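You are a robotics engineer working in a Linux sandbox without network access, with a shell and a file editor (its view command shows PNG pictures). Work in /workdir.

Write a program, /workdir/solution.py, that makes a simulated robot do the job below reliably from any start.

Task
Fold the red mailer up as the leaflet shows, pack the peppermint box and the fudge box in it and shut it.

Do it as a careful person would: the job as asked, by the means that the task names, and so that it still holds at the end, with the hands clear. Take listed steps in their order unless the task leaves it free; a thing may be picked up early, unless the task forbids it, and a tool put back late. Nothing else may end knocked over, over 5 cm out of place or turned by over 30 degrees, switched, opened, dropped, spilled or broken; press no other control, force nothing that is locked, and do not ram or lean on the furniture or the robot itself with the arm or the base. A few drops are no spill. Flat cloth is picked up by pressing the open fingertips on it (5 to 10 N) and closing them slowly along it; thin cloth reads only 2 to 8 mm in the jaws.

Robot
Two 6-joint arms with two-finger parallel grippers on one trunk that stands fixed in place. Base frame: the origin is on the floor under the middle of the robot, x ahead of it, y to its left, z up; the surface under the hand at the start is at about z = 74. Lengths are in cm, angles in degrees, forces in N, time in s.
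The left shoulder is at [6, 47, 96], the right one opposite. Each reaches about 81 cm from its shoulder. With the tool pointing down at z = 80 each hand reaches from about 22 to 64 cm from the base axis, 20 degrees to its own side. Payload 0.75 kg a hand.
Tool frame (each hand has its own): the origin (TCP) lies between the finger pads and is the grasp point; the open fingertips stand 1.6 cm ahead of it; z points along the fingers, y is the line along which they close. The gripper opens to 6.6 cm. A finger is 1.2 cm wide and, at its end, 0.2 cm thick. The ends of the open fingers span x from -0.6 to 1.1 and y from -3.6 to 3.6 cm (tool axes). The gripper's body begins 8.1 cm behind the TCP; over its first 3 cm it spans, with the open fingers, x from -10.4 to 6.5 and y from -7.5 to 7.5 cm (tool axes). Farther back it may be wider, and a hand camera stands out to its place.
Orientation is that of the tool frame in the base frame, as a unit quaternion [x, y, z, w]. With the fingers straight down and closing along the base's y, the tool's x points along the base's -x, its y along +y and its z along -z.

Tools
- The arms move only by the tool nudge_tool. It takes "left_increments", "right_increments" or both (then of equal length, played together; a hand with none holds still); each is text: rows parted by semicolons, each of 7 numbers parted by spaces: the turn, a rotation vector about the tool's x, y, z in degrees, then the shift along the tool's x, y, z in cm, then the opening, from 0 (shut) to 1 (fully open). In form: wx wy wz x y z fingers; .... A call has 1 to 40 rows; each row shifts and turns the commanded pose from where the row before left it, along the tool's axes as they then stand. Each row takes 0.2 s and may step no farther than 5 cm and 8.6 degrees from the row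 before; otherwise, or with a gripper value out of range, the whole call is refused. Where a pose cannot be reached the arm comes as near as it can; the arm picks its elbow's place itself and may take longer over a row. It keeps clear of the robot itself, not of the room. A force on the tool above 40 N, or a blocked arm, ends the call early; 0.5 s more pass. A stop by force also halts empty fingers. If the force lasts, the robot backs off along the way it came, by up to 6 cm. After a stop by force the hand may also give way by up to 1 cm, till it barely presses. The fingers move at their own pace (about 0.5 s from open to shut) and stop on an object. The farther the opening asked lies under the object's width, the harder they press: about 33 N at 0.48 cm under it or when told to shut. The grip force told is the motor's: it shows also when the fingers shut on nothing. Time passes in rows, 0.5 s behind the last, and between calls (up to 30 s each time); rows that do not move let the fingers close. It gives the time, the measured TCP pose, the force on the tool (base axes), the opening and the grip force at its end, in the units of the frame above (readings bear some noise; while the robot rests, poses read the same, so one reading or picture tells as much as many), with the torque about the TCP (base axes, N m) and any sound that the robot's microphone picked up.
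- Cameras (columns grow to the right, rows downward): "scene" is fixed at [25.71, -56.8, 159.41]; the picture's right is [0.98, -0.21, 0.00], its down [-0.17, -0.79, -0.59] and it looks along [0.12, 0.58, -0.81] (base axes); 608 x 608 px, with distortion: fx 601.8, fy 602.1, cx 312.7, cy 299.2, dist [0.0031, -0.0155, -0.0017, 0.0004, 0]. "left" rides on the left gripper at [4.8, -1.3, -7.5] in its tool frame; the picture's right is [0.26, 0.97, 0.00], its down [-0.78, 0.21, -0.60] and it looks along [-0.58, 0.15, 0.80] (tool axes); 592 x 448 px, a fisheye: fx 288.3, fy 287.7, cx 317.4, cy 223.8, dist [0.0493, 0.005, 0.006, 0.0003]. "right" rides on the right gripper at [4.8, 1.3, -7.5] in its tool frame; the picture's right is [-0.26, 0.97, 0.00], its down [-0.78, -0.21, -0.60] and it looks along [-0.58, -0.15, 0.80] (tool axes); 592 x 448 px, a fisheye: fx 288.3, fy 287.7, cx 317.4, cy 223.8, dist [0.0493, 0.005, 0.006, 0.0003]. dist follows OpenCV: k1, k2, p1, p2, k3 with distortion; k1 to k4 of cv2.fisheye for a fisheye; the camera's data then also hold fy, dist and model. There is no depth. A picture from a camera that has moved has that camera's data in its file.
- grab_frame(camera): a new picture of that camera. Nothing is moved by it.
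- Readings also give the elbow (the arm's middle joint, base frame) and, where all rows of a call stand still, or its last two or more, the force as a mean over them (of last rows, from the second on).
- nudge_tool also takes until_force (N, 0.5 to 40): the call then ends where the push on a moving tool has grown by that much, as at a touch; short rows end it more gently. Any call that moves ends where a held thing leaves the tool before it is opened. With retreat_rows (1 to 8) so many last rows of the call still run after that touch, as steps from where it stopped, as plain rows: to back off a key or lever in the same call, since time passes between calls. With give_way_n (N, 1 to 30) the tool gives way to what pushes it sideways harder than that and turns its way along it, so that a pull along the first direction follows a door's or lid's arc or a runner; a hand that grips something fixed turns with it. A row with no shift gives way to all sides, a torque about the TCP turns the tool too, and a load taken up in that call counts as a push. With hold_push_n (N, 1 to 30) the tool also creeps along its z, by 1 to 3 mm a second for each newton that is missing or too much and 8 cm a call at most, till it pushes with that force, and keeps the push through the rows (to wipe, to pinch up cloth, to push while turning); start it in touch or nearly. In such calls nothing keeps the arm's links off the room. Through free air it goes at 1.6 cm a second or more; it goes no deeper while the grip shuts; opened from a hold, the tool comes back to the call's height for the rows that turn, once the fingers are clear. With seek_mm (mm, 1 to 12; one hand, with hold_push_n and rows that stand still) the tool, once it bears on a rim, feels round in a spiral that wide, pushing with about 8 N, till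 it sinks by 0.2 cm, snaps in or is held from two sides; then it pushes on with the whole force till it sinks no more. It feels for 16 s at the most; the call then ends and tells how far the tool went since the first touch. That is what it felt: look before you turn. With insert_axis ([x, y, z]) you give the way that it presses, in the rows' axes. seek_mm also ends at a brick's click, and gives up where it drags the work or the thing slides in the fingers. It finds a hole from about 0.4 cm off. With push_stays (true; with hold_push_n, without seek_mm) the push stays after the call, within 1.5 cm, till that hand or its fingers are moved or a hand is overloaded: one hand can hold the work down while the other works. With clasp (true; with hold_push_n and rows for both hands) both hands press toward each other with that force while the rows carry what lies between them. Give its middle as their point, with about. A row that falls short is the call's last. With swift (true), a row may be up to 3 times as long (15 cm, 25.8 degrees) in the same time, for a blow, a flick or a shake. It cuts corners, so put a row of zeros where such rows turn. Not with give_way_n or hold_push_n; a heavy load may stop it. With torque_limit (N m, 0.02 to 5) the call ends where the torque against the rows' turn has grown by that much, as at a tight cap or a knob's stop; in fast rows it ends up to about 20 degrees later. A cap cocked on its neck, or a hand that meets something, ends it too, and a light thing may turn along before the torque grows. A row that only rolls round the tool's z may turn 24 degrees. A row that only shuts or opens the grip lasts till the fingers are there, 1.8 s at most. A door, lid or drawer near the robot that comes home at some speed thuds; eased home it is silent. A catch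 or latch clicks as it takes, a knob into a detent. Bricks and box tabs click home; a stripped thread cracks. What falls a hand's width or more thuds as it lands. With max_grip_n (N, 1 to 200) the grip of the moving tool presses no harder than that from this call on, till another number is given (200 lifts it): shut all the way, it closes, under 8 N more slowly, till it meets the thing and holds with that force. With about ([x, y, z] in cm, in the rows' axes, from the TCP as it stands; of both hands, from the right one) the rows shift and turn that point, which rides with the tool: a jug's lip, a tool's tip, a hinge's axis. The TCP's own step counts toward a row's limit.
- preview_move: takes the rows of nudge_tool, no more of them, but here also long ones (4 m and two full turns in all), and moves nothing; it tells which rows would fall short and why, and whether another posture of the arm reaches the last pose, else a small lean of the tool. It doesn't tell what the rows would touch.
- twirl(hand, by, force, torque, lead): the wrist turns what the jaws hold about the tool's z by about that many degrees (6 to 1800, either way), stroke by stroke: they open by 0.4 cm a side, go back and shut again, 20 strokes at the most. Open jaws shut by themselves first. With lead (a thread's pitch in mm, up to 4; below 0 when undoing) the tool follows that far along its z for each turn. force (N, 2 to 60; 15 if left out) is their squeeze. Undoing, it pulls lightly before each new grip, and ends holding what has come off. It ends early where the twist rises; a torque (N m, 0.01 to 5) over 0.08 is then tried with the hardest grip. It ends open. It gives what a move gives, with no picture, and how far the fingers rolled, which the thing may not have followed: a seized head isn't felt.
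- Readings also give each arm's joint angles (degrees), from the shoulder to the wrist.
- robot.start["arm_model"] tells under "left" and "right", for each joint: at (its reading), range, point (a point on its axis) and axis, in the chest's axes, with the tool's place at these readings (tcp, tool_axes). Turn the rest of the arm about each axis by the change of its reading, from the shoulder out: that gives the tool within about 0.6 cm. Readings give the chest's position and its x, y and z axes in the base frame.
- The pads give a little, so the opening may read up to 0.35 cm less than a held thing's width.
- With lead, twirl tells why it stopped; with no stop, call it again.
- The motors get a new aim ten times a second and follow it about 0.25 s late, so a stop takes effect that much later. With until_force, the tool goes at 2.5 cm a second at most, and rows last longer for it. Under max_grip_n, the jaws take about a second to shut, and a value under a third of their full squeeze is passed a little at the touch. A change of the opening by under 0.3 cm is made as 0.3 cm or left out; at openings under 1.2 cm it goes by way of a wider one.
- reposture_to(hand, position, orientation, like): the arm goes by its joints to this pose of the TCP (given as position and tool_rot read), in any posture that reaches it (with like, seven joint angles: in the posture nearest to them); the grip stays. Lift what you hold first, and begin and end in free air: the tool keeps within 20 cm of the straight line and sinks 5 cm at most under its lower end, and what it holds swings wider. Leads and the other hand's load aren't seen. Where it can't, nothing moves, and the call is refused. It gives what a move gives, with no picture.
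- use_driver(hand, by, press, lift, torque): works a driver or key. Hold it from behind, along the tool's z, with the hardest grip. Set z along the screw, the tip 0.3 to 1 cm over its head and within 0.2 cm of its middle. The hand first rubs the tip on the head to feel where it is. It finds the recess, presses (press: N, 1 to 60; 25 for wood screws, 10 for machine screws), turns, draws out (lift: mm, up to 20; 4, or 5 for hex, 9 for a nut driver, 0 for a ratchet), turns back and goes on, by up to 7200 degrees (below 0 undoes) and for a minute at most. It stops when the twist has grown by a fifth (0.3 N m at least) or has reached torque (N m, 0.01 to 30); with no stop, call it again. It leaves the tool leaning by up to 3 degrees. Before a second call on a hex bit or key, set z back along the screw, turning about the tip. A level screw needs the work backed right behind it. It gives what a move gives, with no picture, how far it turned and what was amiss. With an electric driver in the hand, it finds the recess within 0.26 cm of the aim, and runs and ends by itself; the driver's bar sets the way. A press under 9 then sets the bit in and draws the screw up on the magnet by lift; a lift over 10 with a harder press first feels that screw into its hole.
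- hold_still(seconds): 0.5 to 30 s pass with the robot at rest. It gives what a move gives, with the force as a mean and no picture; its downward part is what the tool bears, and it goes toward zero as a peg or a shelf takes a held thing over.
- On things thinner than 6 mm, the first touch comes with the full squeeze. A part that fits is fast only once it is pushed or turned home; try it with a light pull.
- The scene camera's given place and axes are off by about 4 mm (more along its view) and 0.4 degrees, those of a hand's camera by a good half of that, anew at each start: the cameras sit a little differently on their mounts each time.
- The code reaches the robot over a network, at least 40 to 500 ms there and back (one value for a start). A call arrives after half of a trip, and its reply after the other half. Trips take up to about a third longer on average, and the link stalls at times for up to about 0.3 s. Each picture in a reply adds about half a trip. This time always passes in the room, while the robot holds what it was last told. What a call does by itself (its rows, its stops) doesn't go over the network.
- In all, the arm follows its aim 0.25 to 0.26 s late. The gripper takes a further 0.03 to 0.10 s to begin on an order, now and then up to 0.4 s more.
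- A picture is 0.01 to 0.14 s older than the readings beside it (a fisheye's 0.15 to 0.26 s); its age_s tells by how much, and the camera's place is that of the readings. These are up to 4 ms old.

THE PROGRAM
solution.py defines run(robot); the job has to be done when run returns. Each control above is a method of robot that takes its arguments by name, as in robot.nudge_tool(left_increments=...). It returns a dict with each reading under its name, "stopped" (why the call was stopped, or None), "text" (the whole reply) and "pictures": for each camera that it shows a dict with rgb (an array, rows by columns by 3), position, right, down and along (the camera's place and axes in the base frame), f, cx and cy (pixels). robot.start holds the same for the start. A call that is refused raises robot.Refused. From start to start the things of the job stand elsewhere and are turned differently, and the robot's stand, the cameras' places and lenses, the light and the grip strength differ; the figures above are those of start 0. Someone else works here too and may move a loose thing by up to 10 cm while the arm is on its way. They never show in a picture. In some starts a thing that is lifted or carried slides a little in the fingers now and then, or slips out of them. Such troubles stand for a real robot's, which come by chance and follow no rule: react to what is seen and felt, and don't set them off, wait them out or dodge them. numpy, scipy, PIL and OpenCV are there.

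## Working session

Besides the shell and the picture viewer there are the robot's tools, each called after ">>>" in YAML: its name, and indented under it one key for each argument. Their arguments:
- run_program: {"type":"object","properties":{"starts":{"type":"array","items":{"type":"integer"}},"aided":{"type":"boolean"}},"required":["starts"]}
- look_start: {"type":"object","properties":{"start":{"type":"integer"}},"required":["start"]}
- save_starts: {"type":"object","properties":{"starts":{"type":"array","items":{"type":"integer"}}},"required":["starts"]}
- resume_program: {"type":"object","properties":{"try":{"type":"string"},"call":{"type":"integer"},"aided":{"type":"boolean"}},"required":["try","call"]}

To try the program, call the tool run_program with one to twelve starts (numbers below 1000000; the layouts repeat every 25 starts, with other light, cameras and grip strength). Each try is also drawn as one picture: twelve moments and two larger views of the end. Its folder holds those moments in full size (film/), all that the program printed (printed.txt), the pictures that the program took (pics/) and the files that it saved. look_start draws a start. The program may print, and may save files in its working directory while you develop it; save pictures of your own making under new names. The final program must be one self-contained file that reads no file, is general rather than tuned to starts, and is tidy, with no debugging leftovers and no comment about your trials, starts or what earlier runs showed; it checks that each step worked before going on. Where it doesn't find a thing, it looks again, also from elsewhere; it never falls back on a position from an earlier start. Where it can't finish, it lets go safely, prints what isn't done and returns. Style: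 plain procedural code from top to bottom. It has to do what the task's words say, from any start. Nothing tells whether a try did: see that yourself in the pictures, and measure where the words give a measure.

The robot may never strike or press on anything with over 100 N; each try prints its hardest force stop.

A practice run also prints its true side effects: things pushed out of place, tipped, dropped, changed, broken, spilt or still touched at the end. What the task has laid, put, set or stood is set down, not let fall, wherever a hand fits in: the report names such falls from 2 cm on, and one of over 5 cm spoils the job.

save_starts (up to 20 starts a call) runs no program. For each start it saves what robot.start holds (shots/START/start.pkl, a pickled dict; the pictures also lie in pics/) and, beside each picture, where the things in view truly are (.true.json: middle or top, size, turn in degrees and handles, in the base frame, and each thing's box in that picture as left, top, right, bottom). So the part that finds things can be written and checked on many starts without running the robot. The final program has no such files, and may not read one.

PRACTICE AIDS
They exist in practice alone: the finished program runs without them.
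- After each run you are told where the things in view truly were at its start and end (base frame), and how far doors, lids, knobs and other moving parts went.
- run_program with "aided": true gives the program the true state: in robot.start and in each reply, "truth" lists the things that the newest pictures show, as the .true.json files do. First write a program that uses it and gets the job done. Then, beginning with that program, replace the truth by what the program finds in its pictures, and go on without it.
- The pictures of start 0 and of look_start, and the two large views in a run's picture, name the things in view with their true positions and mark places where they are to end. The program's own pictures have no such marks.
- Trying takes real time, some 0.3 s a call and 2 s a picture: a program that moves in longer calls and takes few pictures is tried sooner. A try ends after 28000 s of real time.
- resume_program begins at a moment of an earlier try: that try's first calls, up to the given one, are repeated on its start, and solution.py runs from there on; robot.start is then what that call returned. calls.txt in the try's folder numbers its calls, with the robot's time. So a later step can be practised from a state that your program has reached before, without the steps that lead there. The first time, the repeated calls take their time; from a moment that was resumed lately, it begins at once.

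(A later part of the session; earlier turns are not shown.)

```bash
cd /workdir && cat src/c_see.py src/d_survey.py
```

```text
# ---------------------------------------------------------------- the mailer's shape
CARD = 0.3
FLOOR, WALL, EAR, SIDE_WALL, WING = 5.65, 6.31, 9.49, 9.82, 8.7


def both_halves(points):
    return points + [(u, -v) for u, v in points[::-1]]


def panel_table():
    """For each panel of the flat blank: its parent, a point of its crease, its outward direction, its outline."""
    table = {'floor': (None, (FLOOR, 0), (-1, 0), both_halves([(-FLOOR, SIDE_WALL), (FLOOR, SIDE_WALL)])),
             'front': ('floor', (-FLOOR, 0), (-1, 0), both_halves([(-11.97, 9.7), (-FLOOR, 9.7)])),
             'back': ('floor', (FLOOR, 0), (1, 0), both_halves([(FLOOR, 9.7), (11.96, 9.7)])),
             'lid': ('back', (11.96, 0), (1, 0), both_halves([(11.96, 8.9), (23, 8.9)])),
             'flap': ('lid', (23, 0), (1, 0),
                      both_halves([(23, 8.36), (26.75, 8.35), (27.56, 7.99), (28.48, 7.18), (28.8, 6.37)]))}
    ear = [(5.95, EAR), (5.95, 14.4), (6.3, 14.87), (10.17, 14.87), (11.57, 12.45), (11.76, 9.81), (11.76, EAR)]
    wing = [(12.1, WING), (12.34, 9.82), (12.95, 11), (13.94, 12.2), (16.82, 14.25), (20.44, 14.23), (22.41, WING)]
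    for hand, s in SIDE.items():
        for name, parent, crease, outline in (
                ('front ear', 'front', EAR, [(-u, v) for u, v in ear]), ('back ear', 'back', EAR, ear),
                ('wing', 'lid', WING, wing),
                ('outer', 'floor', SIDE_WALL, [(-5.84, SIDE_WALL), (-5.81, 16.13), (5.81, 16.13), (5.84, SIDE_WALL)]),
                ('top', hand + ' outer', 16.13, [(-5.42, 16.13), (-5.4, 16.8), (5.4, 16.8), (5.42, 16.13)]),
                ('inner', hand + ' top', 16.8, [(-5.38, 16.8), (-5.12, 23.07), (5.12, 23.07), (5.38, 16.8)])):
            table[hand + ' ' + name] = parent, (0, s * crease), (0, s), [(u, s * v) for u, v in outline]
    return table


def rim_of(outline):
    """Points round a panel's two faces, and the rim's direction at each."""
    points, ways = [], []
    for a, b in zip(A(outline), np.roll(outline, -1, 0)):
        n = int(np.linalg.norm(b - a) / 0.5) + 1
        points += [a + (b - a) * i / n for i in range(n)]
        ways += [unit(b - a) * (0 < i < n and n > 2) for i in range(n)]
    return (A([[*p, z] for z in (0, CARD) for p in points]), A([[*w, 0] for z in (0, CARD) for w in ways]))


PANELS = panel_table()
RIMS = {name: rim_of(PANELS[name][3]) for name in PANELS}


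def panel_frames(fold):
    """Turn and shift of each panel from its place in the flat blank, for crease angles in degrees."""
    frames = {None: (np.eye(3), np.zeros(3))}
    for name, (parent, crease, outward, _) in PANELS.items():
        R0, t0 = frames[parent]
        R, pivot = turned(A([outward[1], -outward[0], 0]) * fold.get(name, 0) * RAD), A([*crease, CARD / 2])
        frames[name] = R0 @ R, t0 + R0 @ (pivot - R @ pivot)
    return frames


def on_panel(name, point, **changed):
    """Where a point of the flat blank is, with the creases as known or as changed."""
    R, t = panel_frames({**S['fold'], **changed})[name]
    return R @ A(point, float) + t


def rim_points(fold):
    frames = panel_frames(fold)
    return (np.vstack([points @ frames[name][0].T + frames[name][1] for name, (points, _) in RIMS.items()]),
            np.vstack([ways @ frames[name][0].T for name, (_, ways) in RIMS.items()]))


def place_mailer(x, y, angle):
    S['origin'], S['axes'] = A([x, y, S['origin'][2]]), rz(angle)


def mailer_place():
    return A([*S['origin'][:2], np.arctan2(S['axes'][1, 0], S['axes'][0, 0])])


# ---------------------------------------------------------------- seeing
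def pixels(cam, q):
    """Picture places of points given in the camera's axes."""
    d = cam['dist']
    if cam['model'] == 'fisheye':
        r = np.hypot(q[..., 0], q[..., 1]) + 1e-9
        a = np.arctan2(r, q[..., 2])
        b = np.minimum(a, 1.5) ** 2
        k = a * (1 + b * (d[0] + b * (d[1] + b * (d[2] + b * d[3])))) / r
        x, y = q[..., 0] * k, q[..., 1] * k
    else:
        x, y = q[..., 0] / q[..., 2], q[..., 1] / q[..., 2]
        r2 = np.minimum(x * x + y * y, 2)
        k = 1 + d[0] * r2 + d[1] * r2 ** 2 + d[4] * r2 ** 3
        x, y = x * k + 2 * d[2] * x * y + d[3] * (r2 + 2 * x * x), y * k + d[2] * (r2 + 2 * y * y) + 2 * d[3] * x * y
    return np.stack([cam['f'] * x + cam['cx'], cam['fy'] * y + cam['cy']], -1)


def camera_pose(view):
    """Where the camera truly was, in the base frame, by the calibration so far."""
    p = A(view['position'], float)
    R = Rot.from_matrix(np.stack([view['right'], view['down'], view['along']], 1)).as_matrix()
    if view['name'] == 'scene':
        shift = S['scene_shift']
        return p + shift[:3], turned(shift[3:]) @ R
    arm = S['arm'][view['name']]
    p0, R0 = chain(view['name'], view['q'])[:2]
    p1, R1 = chain(view['name'], view['q'] + arm['offset'])[:2]
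    p, R = p1 + R1 @ R0.T @ (p - p0), R1 @ R0.T @ R
    return p + R @ arm['mount'][:3], R @ turned(arm['mount'][3:])


def camera_at_mailer(view):
    p, R = camera_pose(view)
    return S['axes'].T @ (p - S['origin']), S['axes'].T @ R


def prepared(picture, name):
    """The picture with maps of what is red and of what is too light to be the robot."""
    view = dict(picture, name=name, q=None if name == 'scene' else read_joints(name))
    rgb = view['rgb'].astype(np.float32)
    view['red'] = cv2.GaussianBlur((rgb[..., 0] - np.maximum(rgb[..., 1], 0.9 * rgb[..., 2])) / (rgb[..., 0] + 25),
                                   (0, 0), 0.7)
    grey, card = rgb.mean(2), view['red'] > 0.35
    view['light'] = (grey > 0.75 * (np.median(grey[card]) if card.any() else 70)).astype(np.float32)
    view['votes'] = np.where(view['red'] > 0.33, 1, -view['light'] * (view['red'] < 0.25))
    return view


def look(*names):
    wait(0.5)
    views = []
    for name in names:
        reply = S['robot'].grab_frame(camera=name)
        note_picture(reply)
        views.append(prepared(reply['pictures'][name], name))
    return views


def sample(image, uv):
    return map_coordinates(image, [uv[..., 1], uv[..., 0]], order=1, mode='constant', cval=np.nan)


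def find_blank(views):
    """Slides the flat blank's shape over a plan of what is red; returns how well it fits."""
    cell = 0.5
    X, Y = np.meshgrid(np.arange(-10, 90, cell), np.arange(-60, 60, cell), indexing='ij')
    table = np.stack([X, Y, np.full(X.shape, S['origin'][2] + CARD)], -1)
    votes = np.zeros(X.shape, np.float32)
    for view in views:
        p, R = camera_pose(view)
        q = (table - p) @ R
        votes += (q[..., 2] > 1) * np.nan_to_num(sample(view['votes'], pixels(view, q)))
    votes = np.clip(votes, -1, 1)
    best = (-np.inf,)
    for angle in np.arange(-180, 180, 3) * RAD:
        shape = np.zeros((133, 133), np.float32)
        for panel in PANELS.values():
            cv2.fillPoly(shape, [np.round((panel[3] @ rz(angle)[:2, :2].T)[:, ::-1] / cell + 66).astype(np.int32)], 1)
        shape = 2 * shape - cv2.dilate(shape, np.ones((9, 9)))
        score = cv2.matchTemplate(votes, shape, cv2.TM_CCORR) / np.abs(shape).sum()
        i, j = np.unravel_index(score.argmax(), score.shape)
        best = max(best, (score[i, j], X[i + 66, 0], Y[0, j + 66], angle))
    place_mailer(*best[1:])
    return best[0]


def drawn(view, uv):
    """The mailer's shape in the picture, from the picture places of its rim points."""
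    mask, first = np.zeros(view['red'].shape, np.uint8), 0
    for points, _ in RIMS.values():
        under, over = np.round(uv[first:first + len(points)] * 16).astype(np.int32).reshape(2, -1, 2)
        first += len(points)
        for shape in ([under], [over], [under, over]):
            cv2.fillPoly(mask, shape, 1, shift=4)
    return mask.astype(np.float32)


def red_edges(view, p, R, reach):
    """Rim points that stand against the background, where red ends near each, and the edge's normal."""
    points, ways = rim_points(S['fold'])
    uv = pixels(view, (points - p) @ R)
    mask = drawn(view, uv)
    along = pixels(view, (points + 0.05 * ways - p) @ R) - uv
    n = along[:, ::-1] * [1, -1] / (np.linalg.norm(along, axis=1)[:, None] + 1e-9)
    n *= np.sign(sample(mask, uv - 2 * n) - sample(mask, uv + 2 * n))[:, None]
    n = np.nan_to_num(n)
    chosen = np.flatnonzero((sample(mask, uv + 1.5 * n) < 0.3) & (sample(mask, uv + 5 * n) < 0.1)
                            & (sample(mask, uv - 4 * n) > 0.9))
    uv, n = uv[chosen], n[chosen]
    s = np.arange(-reach - 3, reach + 3.01, 0.5)
    lines = uv[:, None] + s[None, :, None] * n[:, None]
    red, light = sample(view['red'], lines), np.nan_to_num(sample(view['light'], lines))
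    drop = np.nan_to_num(red[:, :-8] - red[:, 8:]) * (light[:, 8:] > 0.5) * (np.nan_to_num(red[:, :-8]) > 0.3)
    i, j = np.arange(len(uv)), np.argmax(drop * (1 - 0.3 * np.abs(s[4:-4]) / (reach + 3)), 1)
    near = red[i[:, None], np.clip(j[:, None] + np.arange(-1, 10), 0, len(s) - 1)]
    share = np.clip((near - near[:, -1:]) / (near[:, :1] - near[:, -1:] + 1e-9), 0, 1)
    offset = s[j + 4] - 2.75 + 0.5 * share.sum(1)
    found = (drop[i, j] > 0.2) & np.isfinite(offset)
    return chosen[found], (uv + np.nan_to_num(offset)[:, None] * n)[found], n[found]


def edge_misses(view, p, R, points):
    chosen, uv, n = view['edges']
    return ((pixels(view, (points[chosen] - p) @ R) - uv) * n).sum(1)


def robust_fit(misses, x, spread, scale, rounds=4):
    """Gauss-Newton on misses(x), blind to misses far over scale, with x held near 0 by its spread."""
    prior = np.diag(1 / A(spread) ** 2)
    for _ in range(rounds):
        r = misses(x)
        J = np.stack([(misses(x + 1e-5 * e) - r) / 1e-5 for e in np.eye(len(x))], 1)
        w = 1 / (1 + (r / scale) ** 2) / scale ** 2
        x = x - np.linalg.solve(J.T @ (J * w[:, None]) + prior, J.T @ (w * r) + prior @ x)
    return x


def match_blank(view):
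    """Fits the camera's pose to the flat blank and keeps the edges that agree; False if too few do."""
    p, R = camera_at_mailer(view)
    points, x = rim_points(S['fold'])[0], np.zeros(6)

    def misses(x):
        return edge_misses(view, p + x[:3], turned(x[3:]) @ R, points)
    for reach in (36, 30, 20, 12, 8, 5, 3, 3):
        view['edges'] = red_edges(view, p + x[:3], turned(x[3:]) @ R, reach)
        if len(view['edges'][0]) < 30:
            return False
        x = robust_fit(misses, x, [1.5, 1.5, 1, 0.06, 0.06, 0.06], reach / 4)
    close = np.abs(misses(x)) < 0.8
    view['edges'] = [column[close] for column in view['edges']]
    return close.sum() >= 70 and close.mean() > 0.7


def calibrate(groups):
    """Fits joint offsets, camera mounts and the blank's place in each group of views."""
    places, points = A([place for place, views in groups]), rim_points(S['fold'])[0]

    def misses(x):
        for i, hand in enumerate(HANDS):
            S['arm'][hand].update(offset=x[12 * i:12 * i + 6], mount=x[12 * i + 6:12 * i + 12])
        S['scene_shift'] = x[24:30]
        result = []
        for place, (_, views) in zip(places + x[30:].reshape(-1, 3), groups):
            place_mailer(*place)
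            result += [edge_misses(view, *camera_at_mailer(view), points) for view in views]
        return np.concatenate(result)
    arm = [0.7 * RAD] * 3 + [2 * RAD] * 3 + [0.2] * 3 + [0.2 * RAD] * 3
    spread = arm + arm + [0.6] * 3 + [0.4 * RAD] * 3 + [5, 5, 0.2] * len(groups)
    x = np.zeros(len(spread))
    for scale in (20, 5, 1.5):
        x = robust_fit(misses, x, A(spread) / 4, scale, rounds=2)
    return np.median(np.abs(misses(x)))


def overlap(views, fold):
    """How much red, less background, the mailer's shape covers with these crease angles."""
    points, score = rim_points(fold)[0], 0
    for view in views:
        p, R = camera_at_mailer(view)
        score += (drawn(view, pixels(view, (points - p) @ R)) * view['votes']).sum()
    return score


def scan(views, name, angles):
    """Sets a crease to the angle that suits the pictures best."""
    S['fold'][name] = max(angles, key=lambda angle: overlap(views, {**S['fold'], name: angle}))


def fit_mailer(views, creases=(), reaches=(24, 16, 10, 6, 4, 3)):
    """Fits the mailer's place and the named creases to the pictures; returns the share of edges that agree."""
    place, fold = mailer_place(), dict(S['fold'])
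    cameras = [camera_pose(view) for view in views]

    def misses(x):
        place_mailer(*(place + x[:3]))
        S['fold'].update({name: fold[name] + change / RAD for name, change in zip(creases, x[3:])})
        points = rim_points(S['fold'])[0] @ S['axes'].T + S['origin']
        return np.concatenate([edge_misses(view, *camera, points) for view, camera in zip(views, cameras)])
    x = np.zeros(3 + len(creases))
    for reach in reaches:
        for view in views:
            view['edges'] = red_edges(view, *camera_at_mailer(view), reach)
        x = robust_fit(misses, x, [0.4, 0.4, 0.03] + [0.06] * len(creases), max(reach / 4, 1.2), rounds=3)
        close = np.abs(misses(x)) < 2
    return close.sum() / (len(close) + 10)


# ---------------------------------------------------------------- finding the mailer
def leaning(hand, lean, swing=0, roll=0):
    """Tool axes leaning in from the hand's own side, swung forward about z and rolled about the fingers."""
    s = SIDE[hand]
    return rz(s * swing * RAD) @ rx(-s * lean * RAD) @ np.diag([-1., 1, -1]) @ rz(-s * roll * RAD)


def survey():
    views = [prepared(picture, name) for name, picture in S['robot'].start['pictures'].items()]
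    note('find', find_blank(views), mailer_place())
    views = []
    for u, v, z, lean, swing, roll in ((0, 13, 22, 15, 0, 0), (6, 12, 12, 25, 25, 40), (-2, 14, 9, 20, -10, 90),
                                       (2, 18, 8, 45, -25, 30), (9, 16, 10, 20, 0, -25), (0, 10, 11, 15, 60, 0),
                                       (1, 14, 14, 40, -30, 80)):
        centre = S['axes'] @ [u, 0, 0]
        move(**{hand: stance(S['axes'].T @ (centre + [0, SIDE[hand] * v, z]), S['axes'].T @ leaning(hand, lean, swing, roll), 1)
                for hand in HANDS}, step=3.5)
        settle(*HANDS, tries=0)
        views += [view for view in look(*HANDS) if match_blank(view)]
    views += [view for view in look('scene') if match_blank(view)]
    keep('survey', views)
    note('calibrated', [len(v['edges'][0]) for v in views], calibrate([(mailer_place(), views)]), mailer_place() / [1, 1, RAD], [S['arm'][h]['offset'] / RAD for h in HANDS])
```

```bash
cd /workdir && cat src/e_hold.py src/f_fold.py src/dev.py exp.py off.py mk.sh lg.sh
```

```text
# ---------------------------------------------------------------- holding and dragging the mailer
UP = A([0., 0, 1])


def shifted(st, by, push=(0, 0, 0), opening=None):
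    return st[0] + by, st[1], st[2] if opening is None else opening, A(push, float)


def press_down(force, **stances):
    """Sets shut fingertips down on their points from above and keeps them pressed there."""
    move(**{hand: shifted(st, 1.2 * UP) for hand, st in stances.items()})
    move(step=0.3, **{hand: shifted(st, 0.45 * UP) for hand, st in stances.items()})
    move(step=0.1, **{hand: shifted(st, -0.1 * UP) for hand, st in stances.items()})
    return move(step=0.05, **{hand: pressing(hand, -force * UP) for hand in stances})


def lift_off(*hands, by=3):
    move(step=0.5, **{hand: [shifted(where(hand), 0 * UP), shifted(where(hand), UP)] for hand in hands})
    move(**{hand: shifted(aimed(hand), (by - 1) * UP) for hand in hands})


def drag(goal, u, v):
    """Slides the mailer to a place (x, y, angle) under two fingertips that start at u on its middle line."""
    place = mailer_place()
    press_down(7, **{hand: stance([u, SIDE[hand] * v, CARD + 0.05], S['axes'].T @ leaning(hand, 25))
                     for hand in HANDS})
    paths = {}
    for hand in HANDS:
        p, R, opening, push = aimed(hand)
        paths[hand] = []
        for x, y, angle in np.linspace(place, goal, 6)[1:]:
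            there = A([x, y, S['origin'][2]]) + rz(angle) @ p
            paths[hand].append((S['axes'].T @ (there - S['origin']), R, opening, push))
    move(step=0.8, **paths)
    lift_off(*HANDS)
    place_mailer(*goal)


def locate(u=0, creases=()):
    """Looks at the mailer from both sides and fits its place."""
    move(**{hand: stance([u, SIDE[hand] * 13, 14], S['axes'].T @ leaning(hand, 20), 1) for hand in HANDS})
    views = look(*HANDS)
    agree = fit_mailer(views, creases)
    belief('located %.2f' % agree); state('   ', [])
    keep('locate', views)
    return agree


def bring_to(goal, u, v, creases=()):
    for attempt in range(3):
        miss = np.abs(mailer_place() - goal)
        if np.all(miss < [1.2, 1.5, 4 * RAD]):
            return
        drag(goal, u, v)
        locate(u, creases)


# ---------------------------------------------------------------- folding
def other(hand):
    return HANDS[1 - HANDS.index(hand)]


def riding(name, st, **changed):
    """A stance given on the flat blank, carried along with a panel."""
    R, t = panel_frames({**S['fold'], **changed})[name]
    return R @ st[0] + t, R @ st[1], st[2], R @ st[3]


def back_off(hand, by, opening=0.8):
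    """Opens the fingers and draws them back along their length."""
    move(squeeze=200, **{hand: shifted(aimed(hand), 0, opening=opening)})
    move(step=1.2, **{hand: shifted(aimed(hand), -by * aimed(hand)[1][:, 2])})


def hold_down(hand, u, v, lean):
    st = stance([u, v, CARD + 0.1], leaning(hand, lean, 0, 90))
    move(**{hand: shifted(st, 8 * UP)})
    press_down(8, **{hand: st})


def hold_side(hand):
    """Holds the blank down by a flat side wall, with two spread fingertips so that it cannot turn."""
    st = stance([-0.5, SIDE[hand] * 17.5, CARD + 0.05], leaning(hand, 28, 0, 90), 1)
    move(**{hand: shifted(st, 8 * UP + [0, SIDE[hand] * 2, 0])})
    press_down(12, **{hand: st})


def lift_edge(hand, u, v, radius, R, angle=48):
    """Lifts a flat panel: one fingertip, set on the table, closes onto the cut edge and carries it up."""
    outward = A([0., SIDE[hand], 0])
    finger = np.sign(R[:, 1] @ outward)
    outside = stance(A([u, 0, 0]) + (v + 0.5) * outward, R, 1, finger)
    for attempt in range(3):
        move(**{hand: [shifted(outside, 8 * UP), shifted(outside, 1.5 * UP)]})
        settle(hand, tries=1)
        move(step=0.3, **{hand: shifted(outside, 0.6 * UP)})
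        move(step=0.1, **{hand: shifted(outside, -0.2 * UP)})
        state('down', [hand])
        move(squeeze=15, **{hand: shifted(aimed(hand), 0, opening=0)})
        state('closed', [hand])
        start, opening = where(hand)[0], max(S['reading'][hand + '_width'] / (2 * JAW) - 0.2, 0.1)
        arc = []
        for a in np.linspace(0, angle, 13)[1:] * RAD:
            ray = np.cos(a) * outward + np.sin(a) * UP
            arc.append((start + radius * (ray - outward), R, opening, -8 * ray))
        S['arm'][hand]['opening'] = opening
        move(step=0.16, squeeze=7, **{hand: arc[:7]})
        state('arc', [hand])
        held = S['reading'][hand + '_width'] > 2 * JAW * opening + 0.3
        if held:
            move(step=0.16, **{hand: arc[7:]})
            state('arc', [hand])
        move(squeeze=200, **{hand: shifted(aimed(hand), 0, opening=1)})
        move(step=1, **{hand: shifted(aimed(hand), (radius / 2) * outward)})
        if held:
            return
    raise Trouble('an edge of the blank would not lift')


def fold_back_ear(hand):
    s, ear = SIDE[hand], hand + ' back ear'
    hold_down(other(hand), 8.3, -s * 3, 22)
    lift_edge(hand, 8.3, 14.87, 5.38, leaning(hand, 7))

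    def at(angle, r=3.9, opening=0.6):
        point = on_panel(ear, (8.3, s * (EAR + r), 0), **{ear: angle})
        return stance(point, leaning(hand, np.interp(angle, [50, 130], [45, 25])), opening, s)
    move(**{hand: [at(22, 8), at(7, 7)]})
    move(step=0.6, **{hand: [at(9, 5), at(18, 4.2)]})
    for a, b in ((30, 120), (120, 174)):
        move(step=0.6, **{hand: [at(angle) for angle in np.linspace(a, b, 9)]})
        look('scene'); state('pushed')
    wait(4)
    move(step=0.8, **{hand: [at(angle) for angle in np.linspace(174, 75, 10)]})
    move(**{hand: shifted(aimed(hand), -9 * aimed(hand)[1][:, 2])})
    lift_off(other(hand), by=12)
    S['fold'][ear] = 90
    look('scene'); state('let go')


def ear_grip(hand, angle, lean):
    """The stance that pinches a folded back ear with the back wall at an angle."""
    ear = hand + ' back ear'
    point = on_panel(ear, (8.7, SIDE[hand] * (EAR + 2.7), CARD / 2), back=angle, floor=0, **{ear: 90})
    return stance(point, ry(-lean * RAD) @ leaning(hand, 0))


def raise_back(hand):
    helper = other(hand)
    hold_down(helper, -4.5, SIDE[helper] * 3, 30)
    first = ear_grip(hand, 0, -26)
    move(**{hand: shifted(first, 5 * UP, opening=0.8)})
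    move(step=1.2, **{hand: shifted(first, 0, opening=0.8)})
    move(**{hand: first})
    state('pinched')

    def swing(start, end):
        move(step=0.5, **{hand: [ear_grip(hand, angle, angle - 26) for angle in np.linspace(start, end, 19)]})
    swing(0, 86)
    look('scene'); state('raised')
    wait(5)
    swing(86, 46)
    look('scene'); state('back down')
    lift_off(helper, by=12)
    move(**{helper: front_grip(helper, 42, 15, 7)})
    swing(46, 0)
    S['fold'].update({'floor': 42, 'back': 42})
    views = look('scene', helper); state('tipped')
    keep('tipped', views)


def front_grip(hand, tip, angle, short=0, shift=(0, 0, 0)):
    """The stance that pinches the front wall from its top edge, or stands open short of that."""
    s = SIDE[hand]
    R = tool([np.cos(12 * RAD), -s * np.sin(12 * RAD), 0], [0, 0, s])
    return shifted(riding('front', stance((-8.8 - short, s * 5.5, CARD / 2), R, min(short, 1)), floor=tip, front=angle), A(shift))


def raise_front(hand):
    helper, tip = other(hand), S['fold']['floor']
    move(step=1.5, **{hand: shifted(front_grip(hand, tip, 15), 0, opening=1)})
    move(**{hand: front_grip(hand, tip, 15)})
    look('scene'); state('pinched')
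    back_off(helper, 0)
    move(**{helper: [shifted(aimed(helper), 6 * UP), shifted(aimed(helper), [0, SIDE[helper] * 16, 9])]})
    place = mailer_place()
    shift = S['axes'].T @ A([39 - place[0], -place[1], 0])
    keys = A([(tip, 15, 0), (25, 58, 0.6), (8, 88, 1), (2, 120, 1)])
    move(step=0.8, **{hand: [front_grip(hand, t, angle, 0, share * shift)
                             for a, b in zip(keys, keys[1:]) for t, angle, share in np.linspace(a, b, 6)[1:]]})
    place_mailer(39, 0, place[2])
    look('scene'); state('front up')
    wait(30)
    move(step=0.8, **{hand: [front_grip(hand, 1, angle) for angle in np.linspace(120, 88, 6)]})
    S['fold'].update({'floor': 0, 'front': 88, 'back': 40})
    look('scene'); state('upright')


def fold_front_ear(hand):
    """One finger of the open gripper sweeps the ear round; closing then presses it against the wall."""
    s = SIDE[hand]
    R = leaning(hand, 28, 0, 90)
    path = [stance((u, s * v, 2.8), R, 0.75, -s) for u, v in
            ((-8.6, 12.6), (-6.3, 12.6), (-3.6, 12.2), (-2, 10.2), (-1.9, 8), (-2.6, 6.3))]
    pinch = stance((-5.45, s * 6.3, 2.8), R)
    move(**{hand: [shifted(path[0], [0, s * 5, 9]), shifted(path[0], [0, s * 2, 4])]})
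    move(step=1, **{hand: path[0]})
    move(step=0.6, **{hand: path[1:]})
    look('scene'); state('swept')
    move(step=0.4, squeeze=10, **{hand: pinch})
    wait(3)
    look('scene'); state('pinched')
    move(step=0.6, squeeze=200, **{hand: path[:2:-1]})
    move(**{hand: shifted(aimed(hand), [0, s * 4, 8])})
    S['fold'][hand + ' front ear'] = 90
    look('scene'); state('let go')


def let_front_go(hand):
    move(step=0.8, **{hand: [front_grip(hand, 0, angle) for angle in np.linspace(88, 70, 4)]})
    back_off(hand, 7)
    S['fold']['front'] = 69


def on_side(hand, outer, bend, reach, u=-0.8):
    """A point on the outer face of an inner wall, for angles of the outer wall and of each of the two top creases."""
    return on_panel(hand + ' inner', (u, SIDE[hand] * (16.8 + reach), 0),
                    **{hand + ' outer': outer, hand + ' top': bend, hand + ' inner': bend})


def start_side(hand):
    """Bends a side wall up until its inner wall stays standing."""
    s = SIDE[hand]
    lift_edge(hand, -0.8, 23.07, 6.6, leaning(hand, 7), 56)
    look('scene'); state('lifted')

    def at(outer, bend, reach, lean):
        return stance(on_side(hand, outer, bend, reach), leaning(hand, lean), 0.6, s)
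    move(**{hand: [at(0, 10, 9, 45), at(0, 3, 8, 45)]})
    keys = [(0, 4, 6, 45), (2, 9, 5, 45), (12, 14, 4.5, 45), (25, 19, 4.4, 45), (40, 27, 4.4, 40), (55, 38, 4.4, 30),
            (68, 50, 4.4, 20)]
    for part in (keys[:3], keys[3:5], keys[5:]):
        move(step=0.6, **{hand: [at(*key) for key in part]})
        look('scene'); state('pushed')
    wait(3)
    move(step=1, **{hand: [at(*key) for key in keys[:2:-1]]})
    move(**{hand: shifted(aimed(hand), [0, s * 4, 9])})
    S['fold'].update({hand + ' outer': 32, hand + ' top': 22, hand + ' inner': 22})
    look('scene'); state('let go')


import os, pickle, glob, time
SH={'red mailer front wall':'F','red mailer back wall':'B','red mailer lid':'L','red mailer tuck flap':'T'}
for s_,a_ in(('left','l'),('right','r')):
    for n_,b_ in (('front ear','fe'),('back ear','be'),('outer wall','o'),('wall top','t'),('inner wall','i'),('lid wing','w')): SH[f'red mailer {s_} {n_}']=a_+b_
np.set_printoptions(precision=2,suppress=True,linewidth=200)
def note(*a):
    with open('log.txt','a') as f: print(*a,file=f)
def note_picture(reply):
    if 'truth' in reply: S['reading']['truth']=reply['truth']
def state(tag,hands=HANDS):
    s=''
    for t in sorted(S['reading'].get('truth',[]),key=lambda t:SH.get(t['name'],'')):
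        if t['name']=='red mailer':
            p=S['axes'].T@(A(t['centre'])-S['origin']); s=f"M({p[0]:.1f},{p[1]:.1f},{p[2]:.1f},y{t['yaw']+90-mailer_place()[2]/RAD:.0f},t{t['tilt']:.0f}) "+s
        elif t['name'] in SH and abs(t['now'])>0.9: s+=f"{SH[t['name']]}={t['now']:.0f} "
    for h in hands:
        p=where(h)[0]; e=p-aimed(h)[0]; f=S['axes'].T@A(S['reading'][h+'_wrist_force'])
        s+=f"|{h[0]} {p[0]:.1f},{p[1]:.1f},{p[2]:.1f} e{e[0]:.1f},{e[1]:.1f},{e[2]:.1f} f{np.linalg.norm(f):.0f} "
        if S['arm'][h]['opening']<0.05 and S['reading'][h+'_width']>0.05 or abs(S['arm'][h]['opening']*6.6-S['reading'][h+'_width'])>.2: s+=f"w{S['reading'][h+'_width']:.2f} "
    note(tag,s)
class Counter:
    def __init__(self,robot,n): self.r=robot; self.n=n; self.start=robot.start; self.Refused=robot.Refused
    def __getattr__(self,k):
        def f(**kw):
            self.n+=1; return getattr(self.r,k)(**kw)
        return f
def stages(robot,steps):
    first=0
    if robot.start['clock']>0:
        for f in sorted(glob.glob('/workdir/runs/*/ck_%.1f.pkl'%robot.start['clock']))[::-1]:
            d=pickle.load(open(f,'rb'))
            if np.allclose(d['S']['reading']['left_position'],robot.start['left_position'],atol=0.06): break
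        else: raise SystemExit('no checkpoint')
        S.update(d['S']); S['robot']=Counter(robot,d['n']); first=[s.__name__ for s in steps].index(d['name'])+1
    else: set_up(Counter(robot,0))
    for s in steps[first:]:
        try: s()
        except Trouble as e: note('TROUBLE',e); return
        S['reading'].update(S['robot'].hold_still(seconds=0.5)); S['reading'].pop('pictures',None)
        pickle.dump(dict(S={k:v for k,v in S.items() if k!='robot'},n=S['robot'].n,name=s.__name__),open('ck_%.1f.pkl'%S['reading']['clock'],'wb'))
        state('== %s done, call %d, t=%.0f'%(s.__name__,S['robot'].n,S['reading']['clock']))

MY={'front':'F','back':'B','lid':'L','flap':'T'}
for s_,a_ in(('left','l'),('right','r')):
    for n_,b_ in (('front ear','fe'),('back ear','be'),('outer','o'),('top','t'),('inner','i'),('wing','w')): MY[f'{s_} {n_}']=a_+b_
def belief(tag):
    note(tag,'place',mailer_place()/[1,1,RAD],' '.join(f'{MY[k]}={v:.0f}' for k,v in S['fold'].items() if abs(v)>0.9))
def true_fold():
    inv={v:k for k,v in MY.items()}
    return {inv[SH[t['name']]]:t['now'] for t in S['reading'].get('truth',[]) if t['name'] in SH}
def overlay(view,name=None):
    im=np.ascontiguousarray(view['rgb'][...,::-1]); p,R=camera_at_mailer(view)
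    for q in pixels(view,(rim_points(S['fold'])[0]-p)@R):
        if np.all(np.abs(q)<2000): cv2.circle(im,(int(round(q[0])),int(round(q[1]))),0,(0,255,255),-1)
    for q in (view['edges'][1] if 'edges' in view else []): cv2.circle(im,(int(round(q[0])),int(round(q[1]))),1,(255,80,0),-1)
    if name: cv2.imwrite(name,im)
    return im
def keep(tag,views):
    pickle.dump(dict(S={k:v for k,v in S.items() if k!='robot'},views=[{k:v for k,v in w.items() if k not in('red','light','votes')} for w in views]),open('v_%s_%.0f.pkl'%(tag.replace(' ','_'),S['reading']['clock']),'wb'))
def first_drag():
    x,y,a=mailer_place()
    bring_to(A([30.5,np.clip(y,-3,3),0]),8.5,12.3)
def ear1(): fold_back_ear('left')
def ear2(): fold_back_ear('right')
def back1():
    locate(2,['left back ear','right back ear'])
    raise_back('right')
def front1(): raise_front('left')
def ear3():
    fold_front_ear('right'); let_front_go('left')
def loc2():
    move(**{h:shifted(aimed(h),3*UP,opening=1) for h in HANDS})
    locate(-2,['back','front','left back ear','right back ear','right front ear'])
def side1():
    hold_down('left',-0.8,2,22)
    start_side('right')
    lift_off('left',by=12)
def run(robot): stages(robot,[survey,first_drag,ear1,ear2,back1,front1,ear3,loc2,side1])
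import pickle,glob,json
from solution import *
import solution
def load(path):
    d=pickle.load(open(glob.glob(path)[0],'rb')); S.clear(); S.update(d['S']); vs=[]
    for v in d['views']:
        S['reading']=d['S']['reading']; w=prepared(v,'scene'); w.update(name=v['name'],q=v['q']); vs.append(w)
    return vs
def true_place(n):
    T={t['name']:t for t in json.load(open(f'/workdir/shots/{n}/pics/000_scene.true.json'))['things']}
    c=A(T['red mailer']['centre'][:2]); P=[];Q=[]
    inv={v:k for k,v in MY.items()}
    for k,t in T.items():
        if 'handles' in t and 'flap' not in k:
            nm=inv[SH[k]]; s=SIDE[nm.split()[0]]
            Q.append((0,s*22.23) if 'inner' in nm else (18.63,s*13.3) if 'wing' in nm else (8.28 if 'back' in nm else -8.28,s*13.94)); P.append(t['handles'][0][:2])
    P=A(P)-c;Q=A(Q); a=np.arctan2((Q[:,0]*P[:,1]-Q[:,1]*P[:,0]).sum(),(P*Q).sum())
    return A([*c,a])

# ---- gripper clearance checker (tool axes, origin at the mid tip)
def _box(x0,x1,y0,y1,d0,d1,h=0.7):
    g=np.stack(np.meshgrid(*[np.linspace(a,b,int(abs(b-a)/h)+2) for a,b in((x0,x1),(y0,y1),(-d0,-d1))]),-1).reshape(-1,3)
    return g
def grip_points(o):
    P=[];N=[]
    for f in(1,-1):
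        for d in np.arange(0,9.7,0.25):
            w=min(0.5+0.315*d,2.85);t=min(0.2+0.4*d,2.4)
            for x in np.linspace(-w,w,int(2*w/0.3)+2):
                for y in np.linspace(0,t,int(t/0.3)+2): P.append((x,f*(JAW*o+y),-d));N.append('f%+d'%f)
    for n,b in(('rail',(-3,3,-7.5,7.5,9.7,12.7)),('body',(-3,3,-4,4,12.7,22)),('cam',(3,6.5,-3,3,9,12.5)),('big',(-10.4,-3,-2.5,2.5,10,15))):
        g=_box(*b);P+=list(g);N+=[n]*len(g)
    return A(P),A(N)
_GP={}
def clear(hand,st,lim=0.8,**changed):
    o=round(st[2],2)
    if o not in _GP:_GP[o]=grip_points(o)
    L,N=_GP[o];P=L@st[1].T+st[0];out=[]
    fr=panel_frames({**S['fold'],**changed})
    for name in PANELS:
        R,t=fr[name];Q=(P-t)@R;dz=np.abs(Q[:,2]-.15)-.15;i=np.flatnonzero(dz<lim)
        if not len(i):continue
        poly=A(PANELS[name][3]);a=poly;b=np.roll(poly,-1,0);e=b-a;q=Q[i,:2][:,None]-a
        tt=np.clip((q*e).sum(-1)/(e*e).sum(-1),0,1);de=np.linalg.norm(q-tt[...,None]*e,axis=-1).min(1)
        cr=e[:,0]*q[...,1]-e[:,1]*q[...,0];ins=(cr>=0).all(1)|(cr<=0).all(1)
        d=np.where(ins,dz[i],np.hypot(de,np.maximum(dz[i],0)))
        if d.min()<lim:
            j=i[d<max(d.min(),0)+0.03];k=j[np.argmin(L[j,2])]
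            out.append('%s %.1f(%s d%.1f)'%(MY.get(name,name),d.min(),N[k],-L[k,2]))
    k=P[:,2].argmin()
    if P[k,2]<lim:out.append('table %.1f(%s d%.1f)'%(P[k,2],N[k],-L[k,2]))
    B=P@S['axes'].T+S['origin'];m=np.maximum(B[:,0]-17,B[:,2]-83)
    if m.min()<2:out.append('platform %.1f(%s)'%(m.min(),N[m.argmin()]))
    try:
        R=S['axes']@st[1];q=np.round(joints_for(hand,S['origin']+S['axes']@st[0]-TIP*R[:,2],R)/RAD).astype(int)
        bad=np.any(q*RAD<LOWEST)or np.any(q*RAD>HIGHEST)
        out.append('q'+str(q.tolist())+(' BAD' if bad else ''))
    except Trouble: out.append('UNREACHABLE')
    return '; '.join(out)
def pts(st):
    o=round(st[2],2)
    if o not in _GP:_GP[o]=grip_points(o)
    return _GP[o][0][::5]@st[1].T+st[0]
def apart(a,b):
    from scipy.spatial import cKDTree
    return cKDTree(pts(a)).query(pts(b))[0].min()
def margin(hand,st,skip=1.5,body=2.3,fold=None,stride=3):
    """least clearance of all but the tip; also joint check"""
    o=round(st[2],2)
    if o not in _GP:_GP[o]=grip_points(o)
    L,N=_GP[o];L=L[::stride];L=L[L[:,2]<-skip];P=L@st[1].T+st[0]
    best=min((P[:,2]-np.where(L[:,2]<-8.9,body,0)).min(),3)
    B=P@S['axes'].T+S['origin'];best=min(best,np.maximum(B[:,0]-17,B[:,2]-83).min()-1)
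    fr=panel_frames({**S['fold'],**(fold or {})})
    for name in PANELS:
        R,t=fr[name];Q=(P-t)@R;dz=np.abs(Q[:,2]-.15)-.15;i=np.flatnonzero(dz<best)
        if not len(i):continue
        poly=A(PANELS[name][3]);a=poly;b=np.roll(poly,-1,0);e=b-a;q=Q[i,:2][:,None]-a
        tt=np.clip((q*e).sum(-1)/(e*e).sum(-1),0,1);de=np.linalg.norm(q-tt[...,None]*e,axis=-1).min(1)
        cr=e[:,0]*q[...,1]-e[:,1]*q[...,0];ins=(cr>=0).all(1)|(cr<=0).all(1)
        best=min(best,np.where(ins,dz[i],np.hypot(de,np.maximum(dz[i],0))).min())
    return best
def joints(hand,st):
    try:
        R=S['axes']@st[1];q=joints_for(hand,S['origin']+S['axes']@st[0]-TIP*R[:,2],R)
    except Trouble: return None
    if np.any(q<LOWEST+.1)or np.any(q>HIGHEST-.05) or q[4]<15*RAD: return None
    return np.round(q/RAD).astype(int)
#!/bin/bash
cd /workdir; cat src/[a-z]_*.py src/dev.py $1 > solution.py; python3 -c "import solution"
#!/bin/bash
cd /workdir; n=$(ls runs | tail -1 | cut -c1-3); for d in runs/${n}_*; do echo "# $d"; cat $d/log.txt; done
```

```bash
cd /workdir && sed -i 's/(2, 120, 1)\])/(2, 117, 1)])/; s/np.linspace(120, 88, 6)/np.linspace(117, 88, 6)/' src/f_fold.py && ./mk.sh exp.py
```

```text
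(no output)
```

>>> resume_program:
  try: "033_start7"
  call: 127
  aided: true

```text
start 7: the program ran to its end; ended at 437 s after 67 calls; force stops 0; side effects: post box is still touched; picture: runs/035_start7/film.png
truly, at the start (base frame, cm): red mailer middle [35.3, -4.2, 74.1], turned -81.0 degrees; peppermint box middle [45.3, 26.8, 74.8], turned -57.0 degrees; red mailer inside top [35.7, -4.2, 74.3], turned -81.0 degrees; fudge box middle [53.4, -30.3, 74.9], turned 10.0 degrees; red mailer right wall top middle [38.0, -20.5, 74.1], turned to 0.0 degrees (shut 90.0, open 0.0); red mailer right inner wall middle [38.6, -23.9, 74.1], turned to 0.0 degrees (shut 90.0, open 0.0); red mailer right outer wall middle [37.4, -17.1, 74.1], turned to -0.0 degrees (shut 90.0, open 0.0); red mailer right front ear middle [28.7, -17.5, 74.1], turned to -0.0 degrees (shut 90.0, open 0.0); red mailer right back ear middle [45.8, -14.7, 74.1], turned to 0.0 degrees (shut 90.0, open 0.0); red mailer left front ear middle [24.8, 6.2, 74.1], turned to -0.0 degrees (shut 90.0, open 0.0); red mailer left wall top middle [32.6, 12.0, 74.1], turned to 0.0 degrees (shut 90.0, open 0.0); red mailer left outer wall middle [33.2, 8.6, 74.1], turned to -0.0 degrees (shut 90.0, open 0.0); red mailer left inner wall middle [32.0, 15.4, 74.1], turned to 0.0 degrees (shut 90.0, open 0.0); red mailer front wall middle [26.6, -5.7, 74.1], turned to 0.0 degrees (shut 90.0, open 0.0); red mailer left back ear middle [41.9, 9.0, 74.1], turned to 0.0 degrees (shut 90.0, open 0.0); red mailer back wall middle [44.0, -2.8, 74.1], turned to -0.0 degrees (shut 90.0, open 0.0)
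truly, at the end (base frame, cm): red mailer middle [39.6, 0.6, 74.1], turned -85.0 degrees; peppermint box middle [45.3, 26.8, 74.8], turned -57.0 degrees; red mailer inside top [40.0, 0.7, 74.3], turned -85.0 degrees; fudge box middle [53.4, -30.3, 74.9], turned 10.0 degrees; red mailer front wall middle [32.8, 0.1, 77.0], turned to 68.1 degrees (shut 90.0, open 0.0); red mailer right inner wall middle [41.2, -19.2, 74.5], turned to 5.7 degrees (shut 90.0, open 0.0); red mailer back wall middle [47.7, 1.3, 76.1], turned to 38.6 degrees (shut 90.0, open 0.0); red mailer right wall top middle [41.0, -15.8, 74.2], turned to 1.1 degrees (shut 90.0, open 0.0); red mailer left back ear middle [45.2, 10.7, 78.0], turned to 87.6 degrees (shut 90.0, open 0.0); red mailer left outer wall middle [38.5, 13.6, 74.2], turned to 0.5 degrees (shut 90.0, open 0.0); red mailer right front ear middle [35.9, -8.8, 77.9], turned to 98.8 degrees (shut 90.0, open 0.0); red mailer left front ear middle [31.9, 12.0, 76.9], turned to 0.2 degrees (shut 90.0, open 0.0); red mailer right outer wall middle [40.7, -12.3, 74.1], turned to 0.0 degrees (shut 90.0, open 0.0); red mailer right back ear middle [46.8, -8.3, 78.0], turned to 89.4 degrees (shut 90.0, open 0.0); red mailer left wall top middle [38.3, 17.1, 74.2], turned to -0.1 degrees (shut 90.0, open 0.0); red mailer lid middle [54.4, 1.8, 81.5], turned to -0.2 degrees (shut 90.0, open 0.0)
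truly, parts that move: red mailer right wall top turns from 90 (shut) to 0 (open) degrees: 0 at the start, -2 to 1.1 on the way, 1.1 at the end; red mailer right inner wall turns from 90 (shut) to 0 (open) degrees: 0 at the start, -0.2 to 5.7 on the way, 5.7 at the end; red mailer right outer wall turns from 90 (shut) to 0 (open) degrees: -0 at the start, -0 to 0.4 on the way, 0 at the end; red mailer right front ear turns from 90 (shut) to 0 (open) degrees: -0 at the start, -0 to 172 on the way, 98.8 at the end; red mailer right back ear turns from 90 (shut) to 0 (open) degrees: 0 at the start, 0 to 89.7 on the way, 89.4 at the end; red mailer left front ear turns from 90 (shut) to 0 (open) degrees: -0 at the start, -0 to 0.2 on the way, 0.2 at the end; red mailer left wall top turns from 90 (shut) to 0 (open) degrees: 0 at the start, -0.1 to 0 on the way, -0.1 at the end; red mailer left outer wall turns from 90 (shut) to 0 (open) degrees: -0 at the start, -0 to 0.8 on the way, 0.5 at the end
```

```bash
cd /workdir && ./lg.sh
```

```text
# runs/035_start7
pinched M(1.6,0.2,4.2,y1,t42) B=39 F=10 L=3 rbe=89 |l -4.5,5.5,10.3 e0.3,-0.0,0.3 f12 w0.21 |r 9.0,-9.2,2.7 e0.3,0.3,-0.1 f19 w0.18 
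front up M(0.3,0.1,0.5,y-0,t3) B=40 F=115 lbe=88 rbe=89 |l -4.0,5.5,3.4 e0.1,0.0,0.1 f20 w0.18 |r 0.8,-27.2,11.5 e0.5,0.2,-0.3 f11 
upright M(0.1,0.1,0.3,y-0,t2) B=40 F=87 lbe=88 rbe=89 |l -5.7,5.5,3.5 e0.1,-0.0,-0.0 f16 w0.18 |r 0.9,-27.2,11.9 e0.6,0.1,0.1 f3 
== front1 done, call 142, t=312 M(0.1,0.1,0.3,y-0,t2) B=40 F=87 lbe=88 rbe=89 |l -5.7,5.5,3.5 e0.0,-0.0,-0.0 f15 w0.18 |r 0.9,-27.2,11.9 e0.6,0.1,0.1 f3 
swept M(0.2,0.2,0.5,y1,t3) B=40 F=85 lbe=88 rbe=89 rfe=140 |l -5.6,5.5,3.7 e0.1,0.0,0.2 f7 w0.18 |r -4.4,-6.2,2.9 e0.6,0.1,0.1 f14 
pinched M(0.1,0.1,0.5,y1,t4) B=40 F=85 lbe=88 rbe=89 rfe=172 |l -5.7,5.4,3.9 e0.0,-0.1,0.4 f7 w0.18 |r -5.3,-6.3,2.9 e0.1,-0.0,0.1 f6 w0.81 
let go M(0.1,-0.0,0.6,y1,t4) B=40 F=84 lbe=88 rbe=89 rfe=99 |l -5.7,5.4,4.0 e0.0,-0.1,0.5 f5 w0.18 |r -4.1,-14.2,10.8 e0.3,0.0,0.0 f14 
== ear3 done, call 159, t=347 M(0.1,0.1,0.1,y1,t0) F=68 lbe=88 rbe=89 rfe=99 |l -9.1,7.0,9.6 e-0.0,0.1,0.0 f16 |r -4.2,-14.3,10.9 e0.2,-0.1,0.1 f9 
located 0.95 place [39.04  0.26  3.64] F=71 B=39 lbe=92 rfe=92 rbe=96
    M(0.0,-0.2,0.1,y0,t0) lbe=88 rbe=89 rfe=99 
== loc2 done, call 165, t=355 M(0.0,-0.2,0.1,y0,t0) lbe=88 rbe=89 rfe=99 |l -2.0,12.8,13.8 e-0.1,0.1,-0.2 f8 |r -1.5,-13.0,14.0 e0.7,0.2,0.0 f12 
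down M(0.2,-0.4,0.1,y0,t0) B=40 F=68 lbe=88 rbe=89 rfe=99 |r -1.0,-20.1,0.9 e-0.2,0.2,0.7 f21 
closed M(0.3,-0.2,0.1,y0,t0) B=40 F=68 lbe=88 rbe=89 rfe=99 |r -0.7,-21.8,0.6 e0.1,-1.5,0.4 f33 w2.60 
arc M(0.3,-0.2,0.1,y0,t0) B=40 F=68 lbe=88 rbe=89 rfe=99 |r -0.6,-19.5,4.3 e0.0,1.2,0.1 f9 
down M(0.3,-0.2,0.1,y0,t0) B=39 F=68 lbe=88 rbe=89 rfe=99 |r -1.2,-20.3,0.6 e-0.4,0.0,0.4 f18 
closed M(0.5,-0.1,0.1,y0,t0) B=39 F=68 lbe=88 rbe=89 rfe=99 |r -1.0,-21.8,0.4 e-0.2,-1.5,0.2 f31 w2.91 
arc M(0.7,0.4,0.1,y1,t0) B=39 F=68 lbe=88 rbe=89 rfe=99 ri=3 rt=-2 |r -1.1,-19.4,4.4 e-0.1,1.3,0.5 f8 
down M(0.7,0.4,0.1,y1,t0) B=39 F=68 lbe=88 rbe=89 rfe=99 ri=3 rt=-2 |r -1.2,-20.3,0.6 e-0.4,0.0,0.4 f19 
closed M(0.7,0.4,0.1,y1,t0) B=39 F=68 lbe=88 rbe=89 rfe=99 ri=2 rt=-2 |r -1.0,-21.9,0.4 e-0.2,-1.6,0.2 f31 w2.96 
arc M(0.6,0.3,0.1,y1,t0) B=39 F=68 lbe=88 rbe=89 rfe=99 ri=6 rt=1 |r -1.0,-19.5,4.6 e0.1,1.4,0.7 f9 
TROUBLE an edge of the blank would not lift
```

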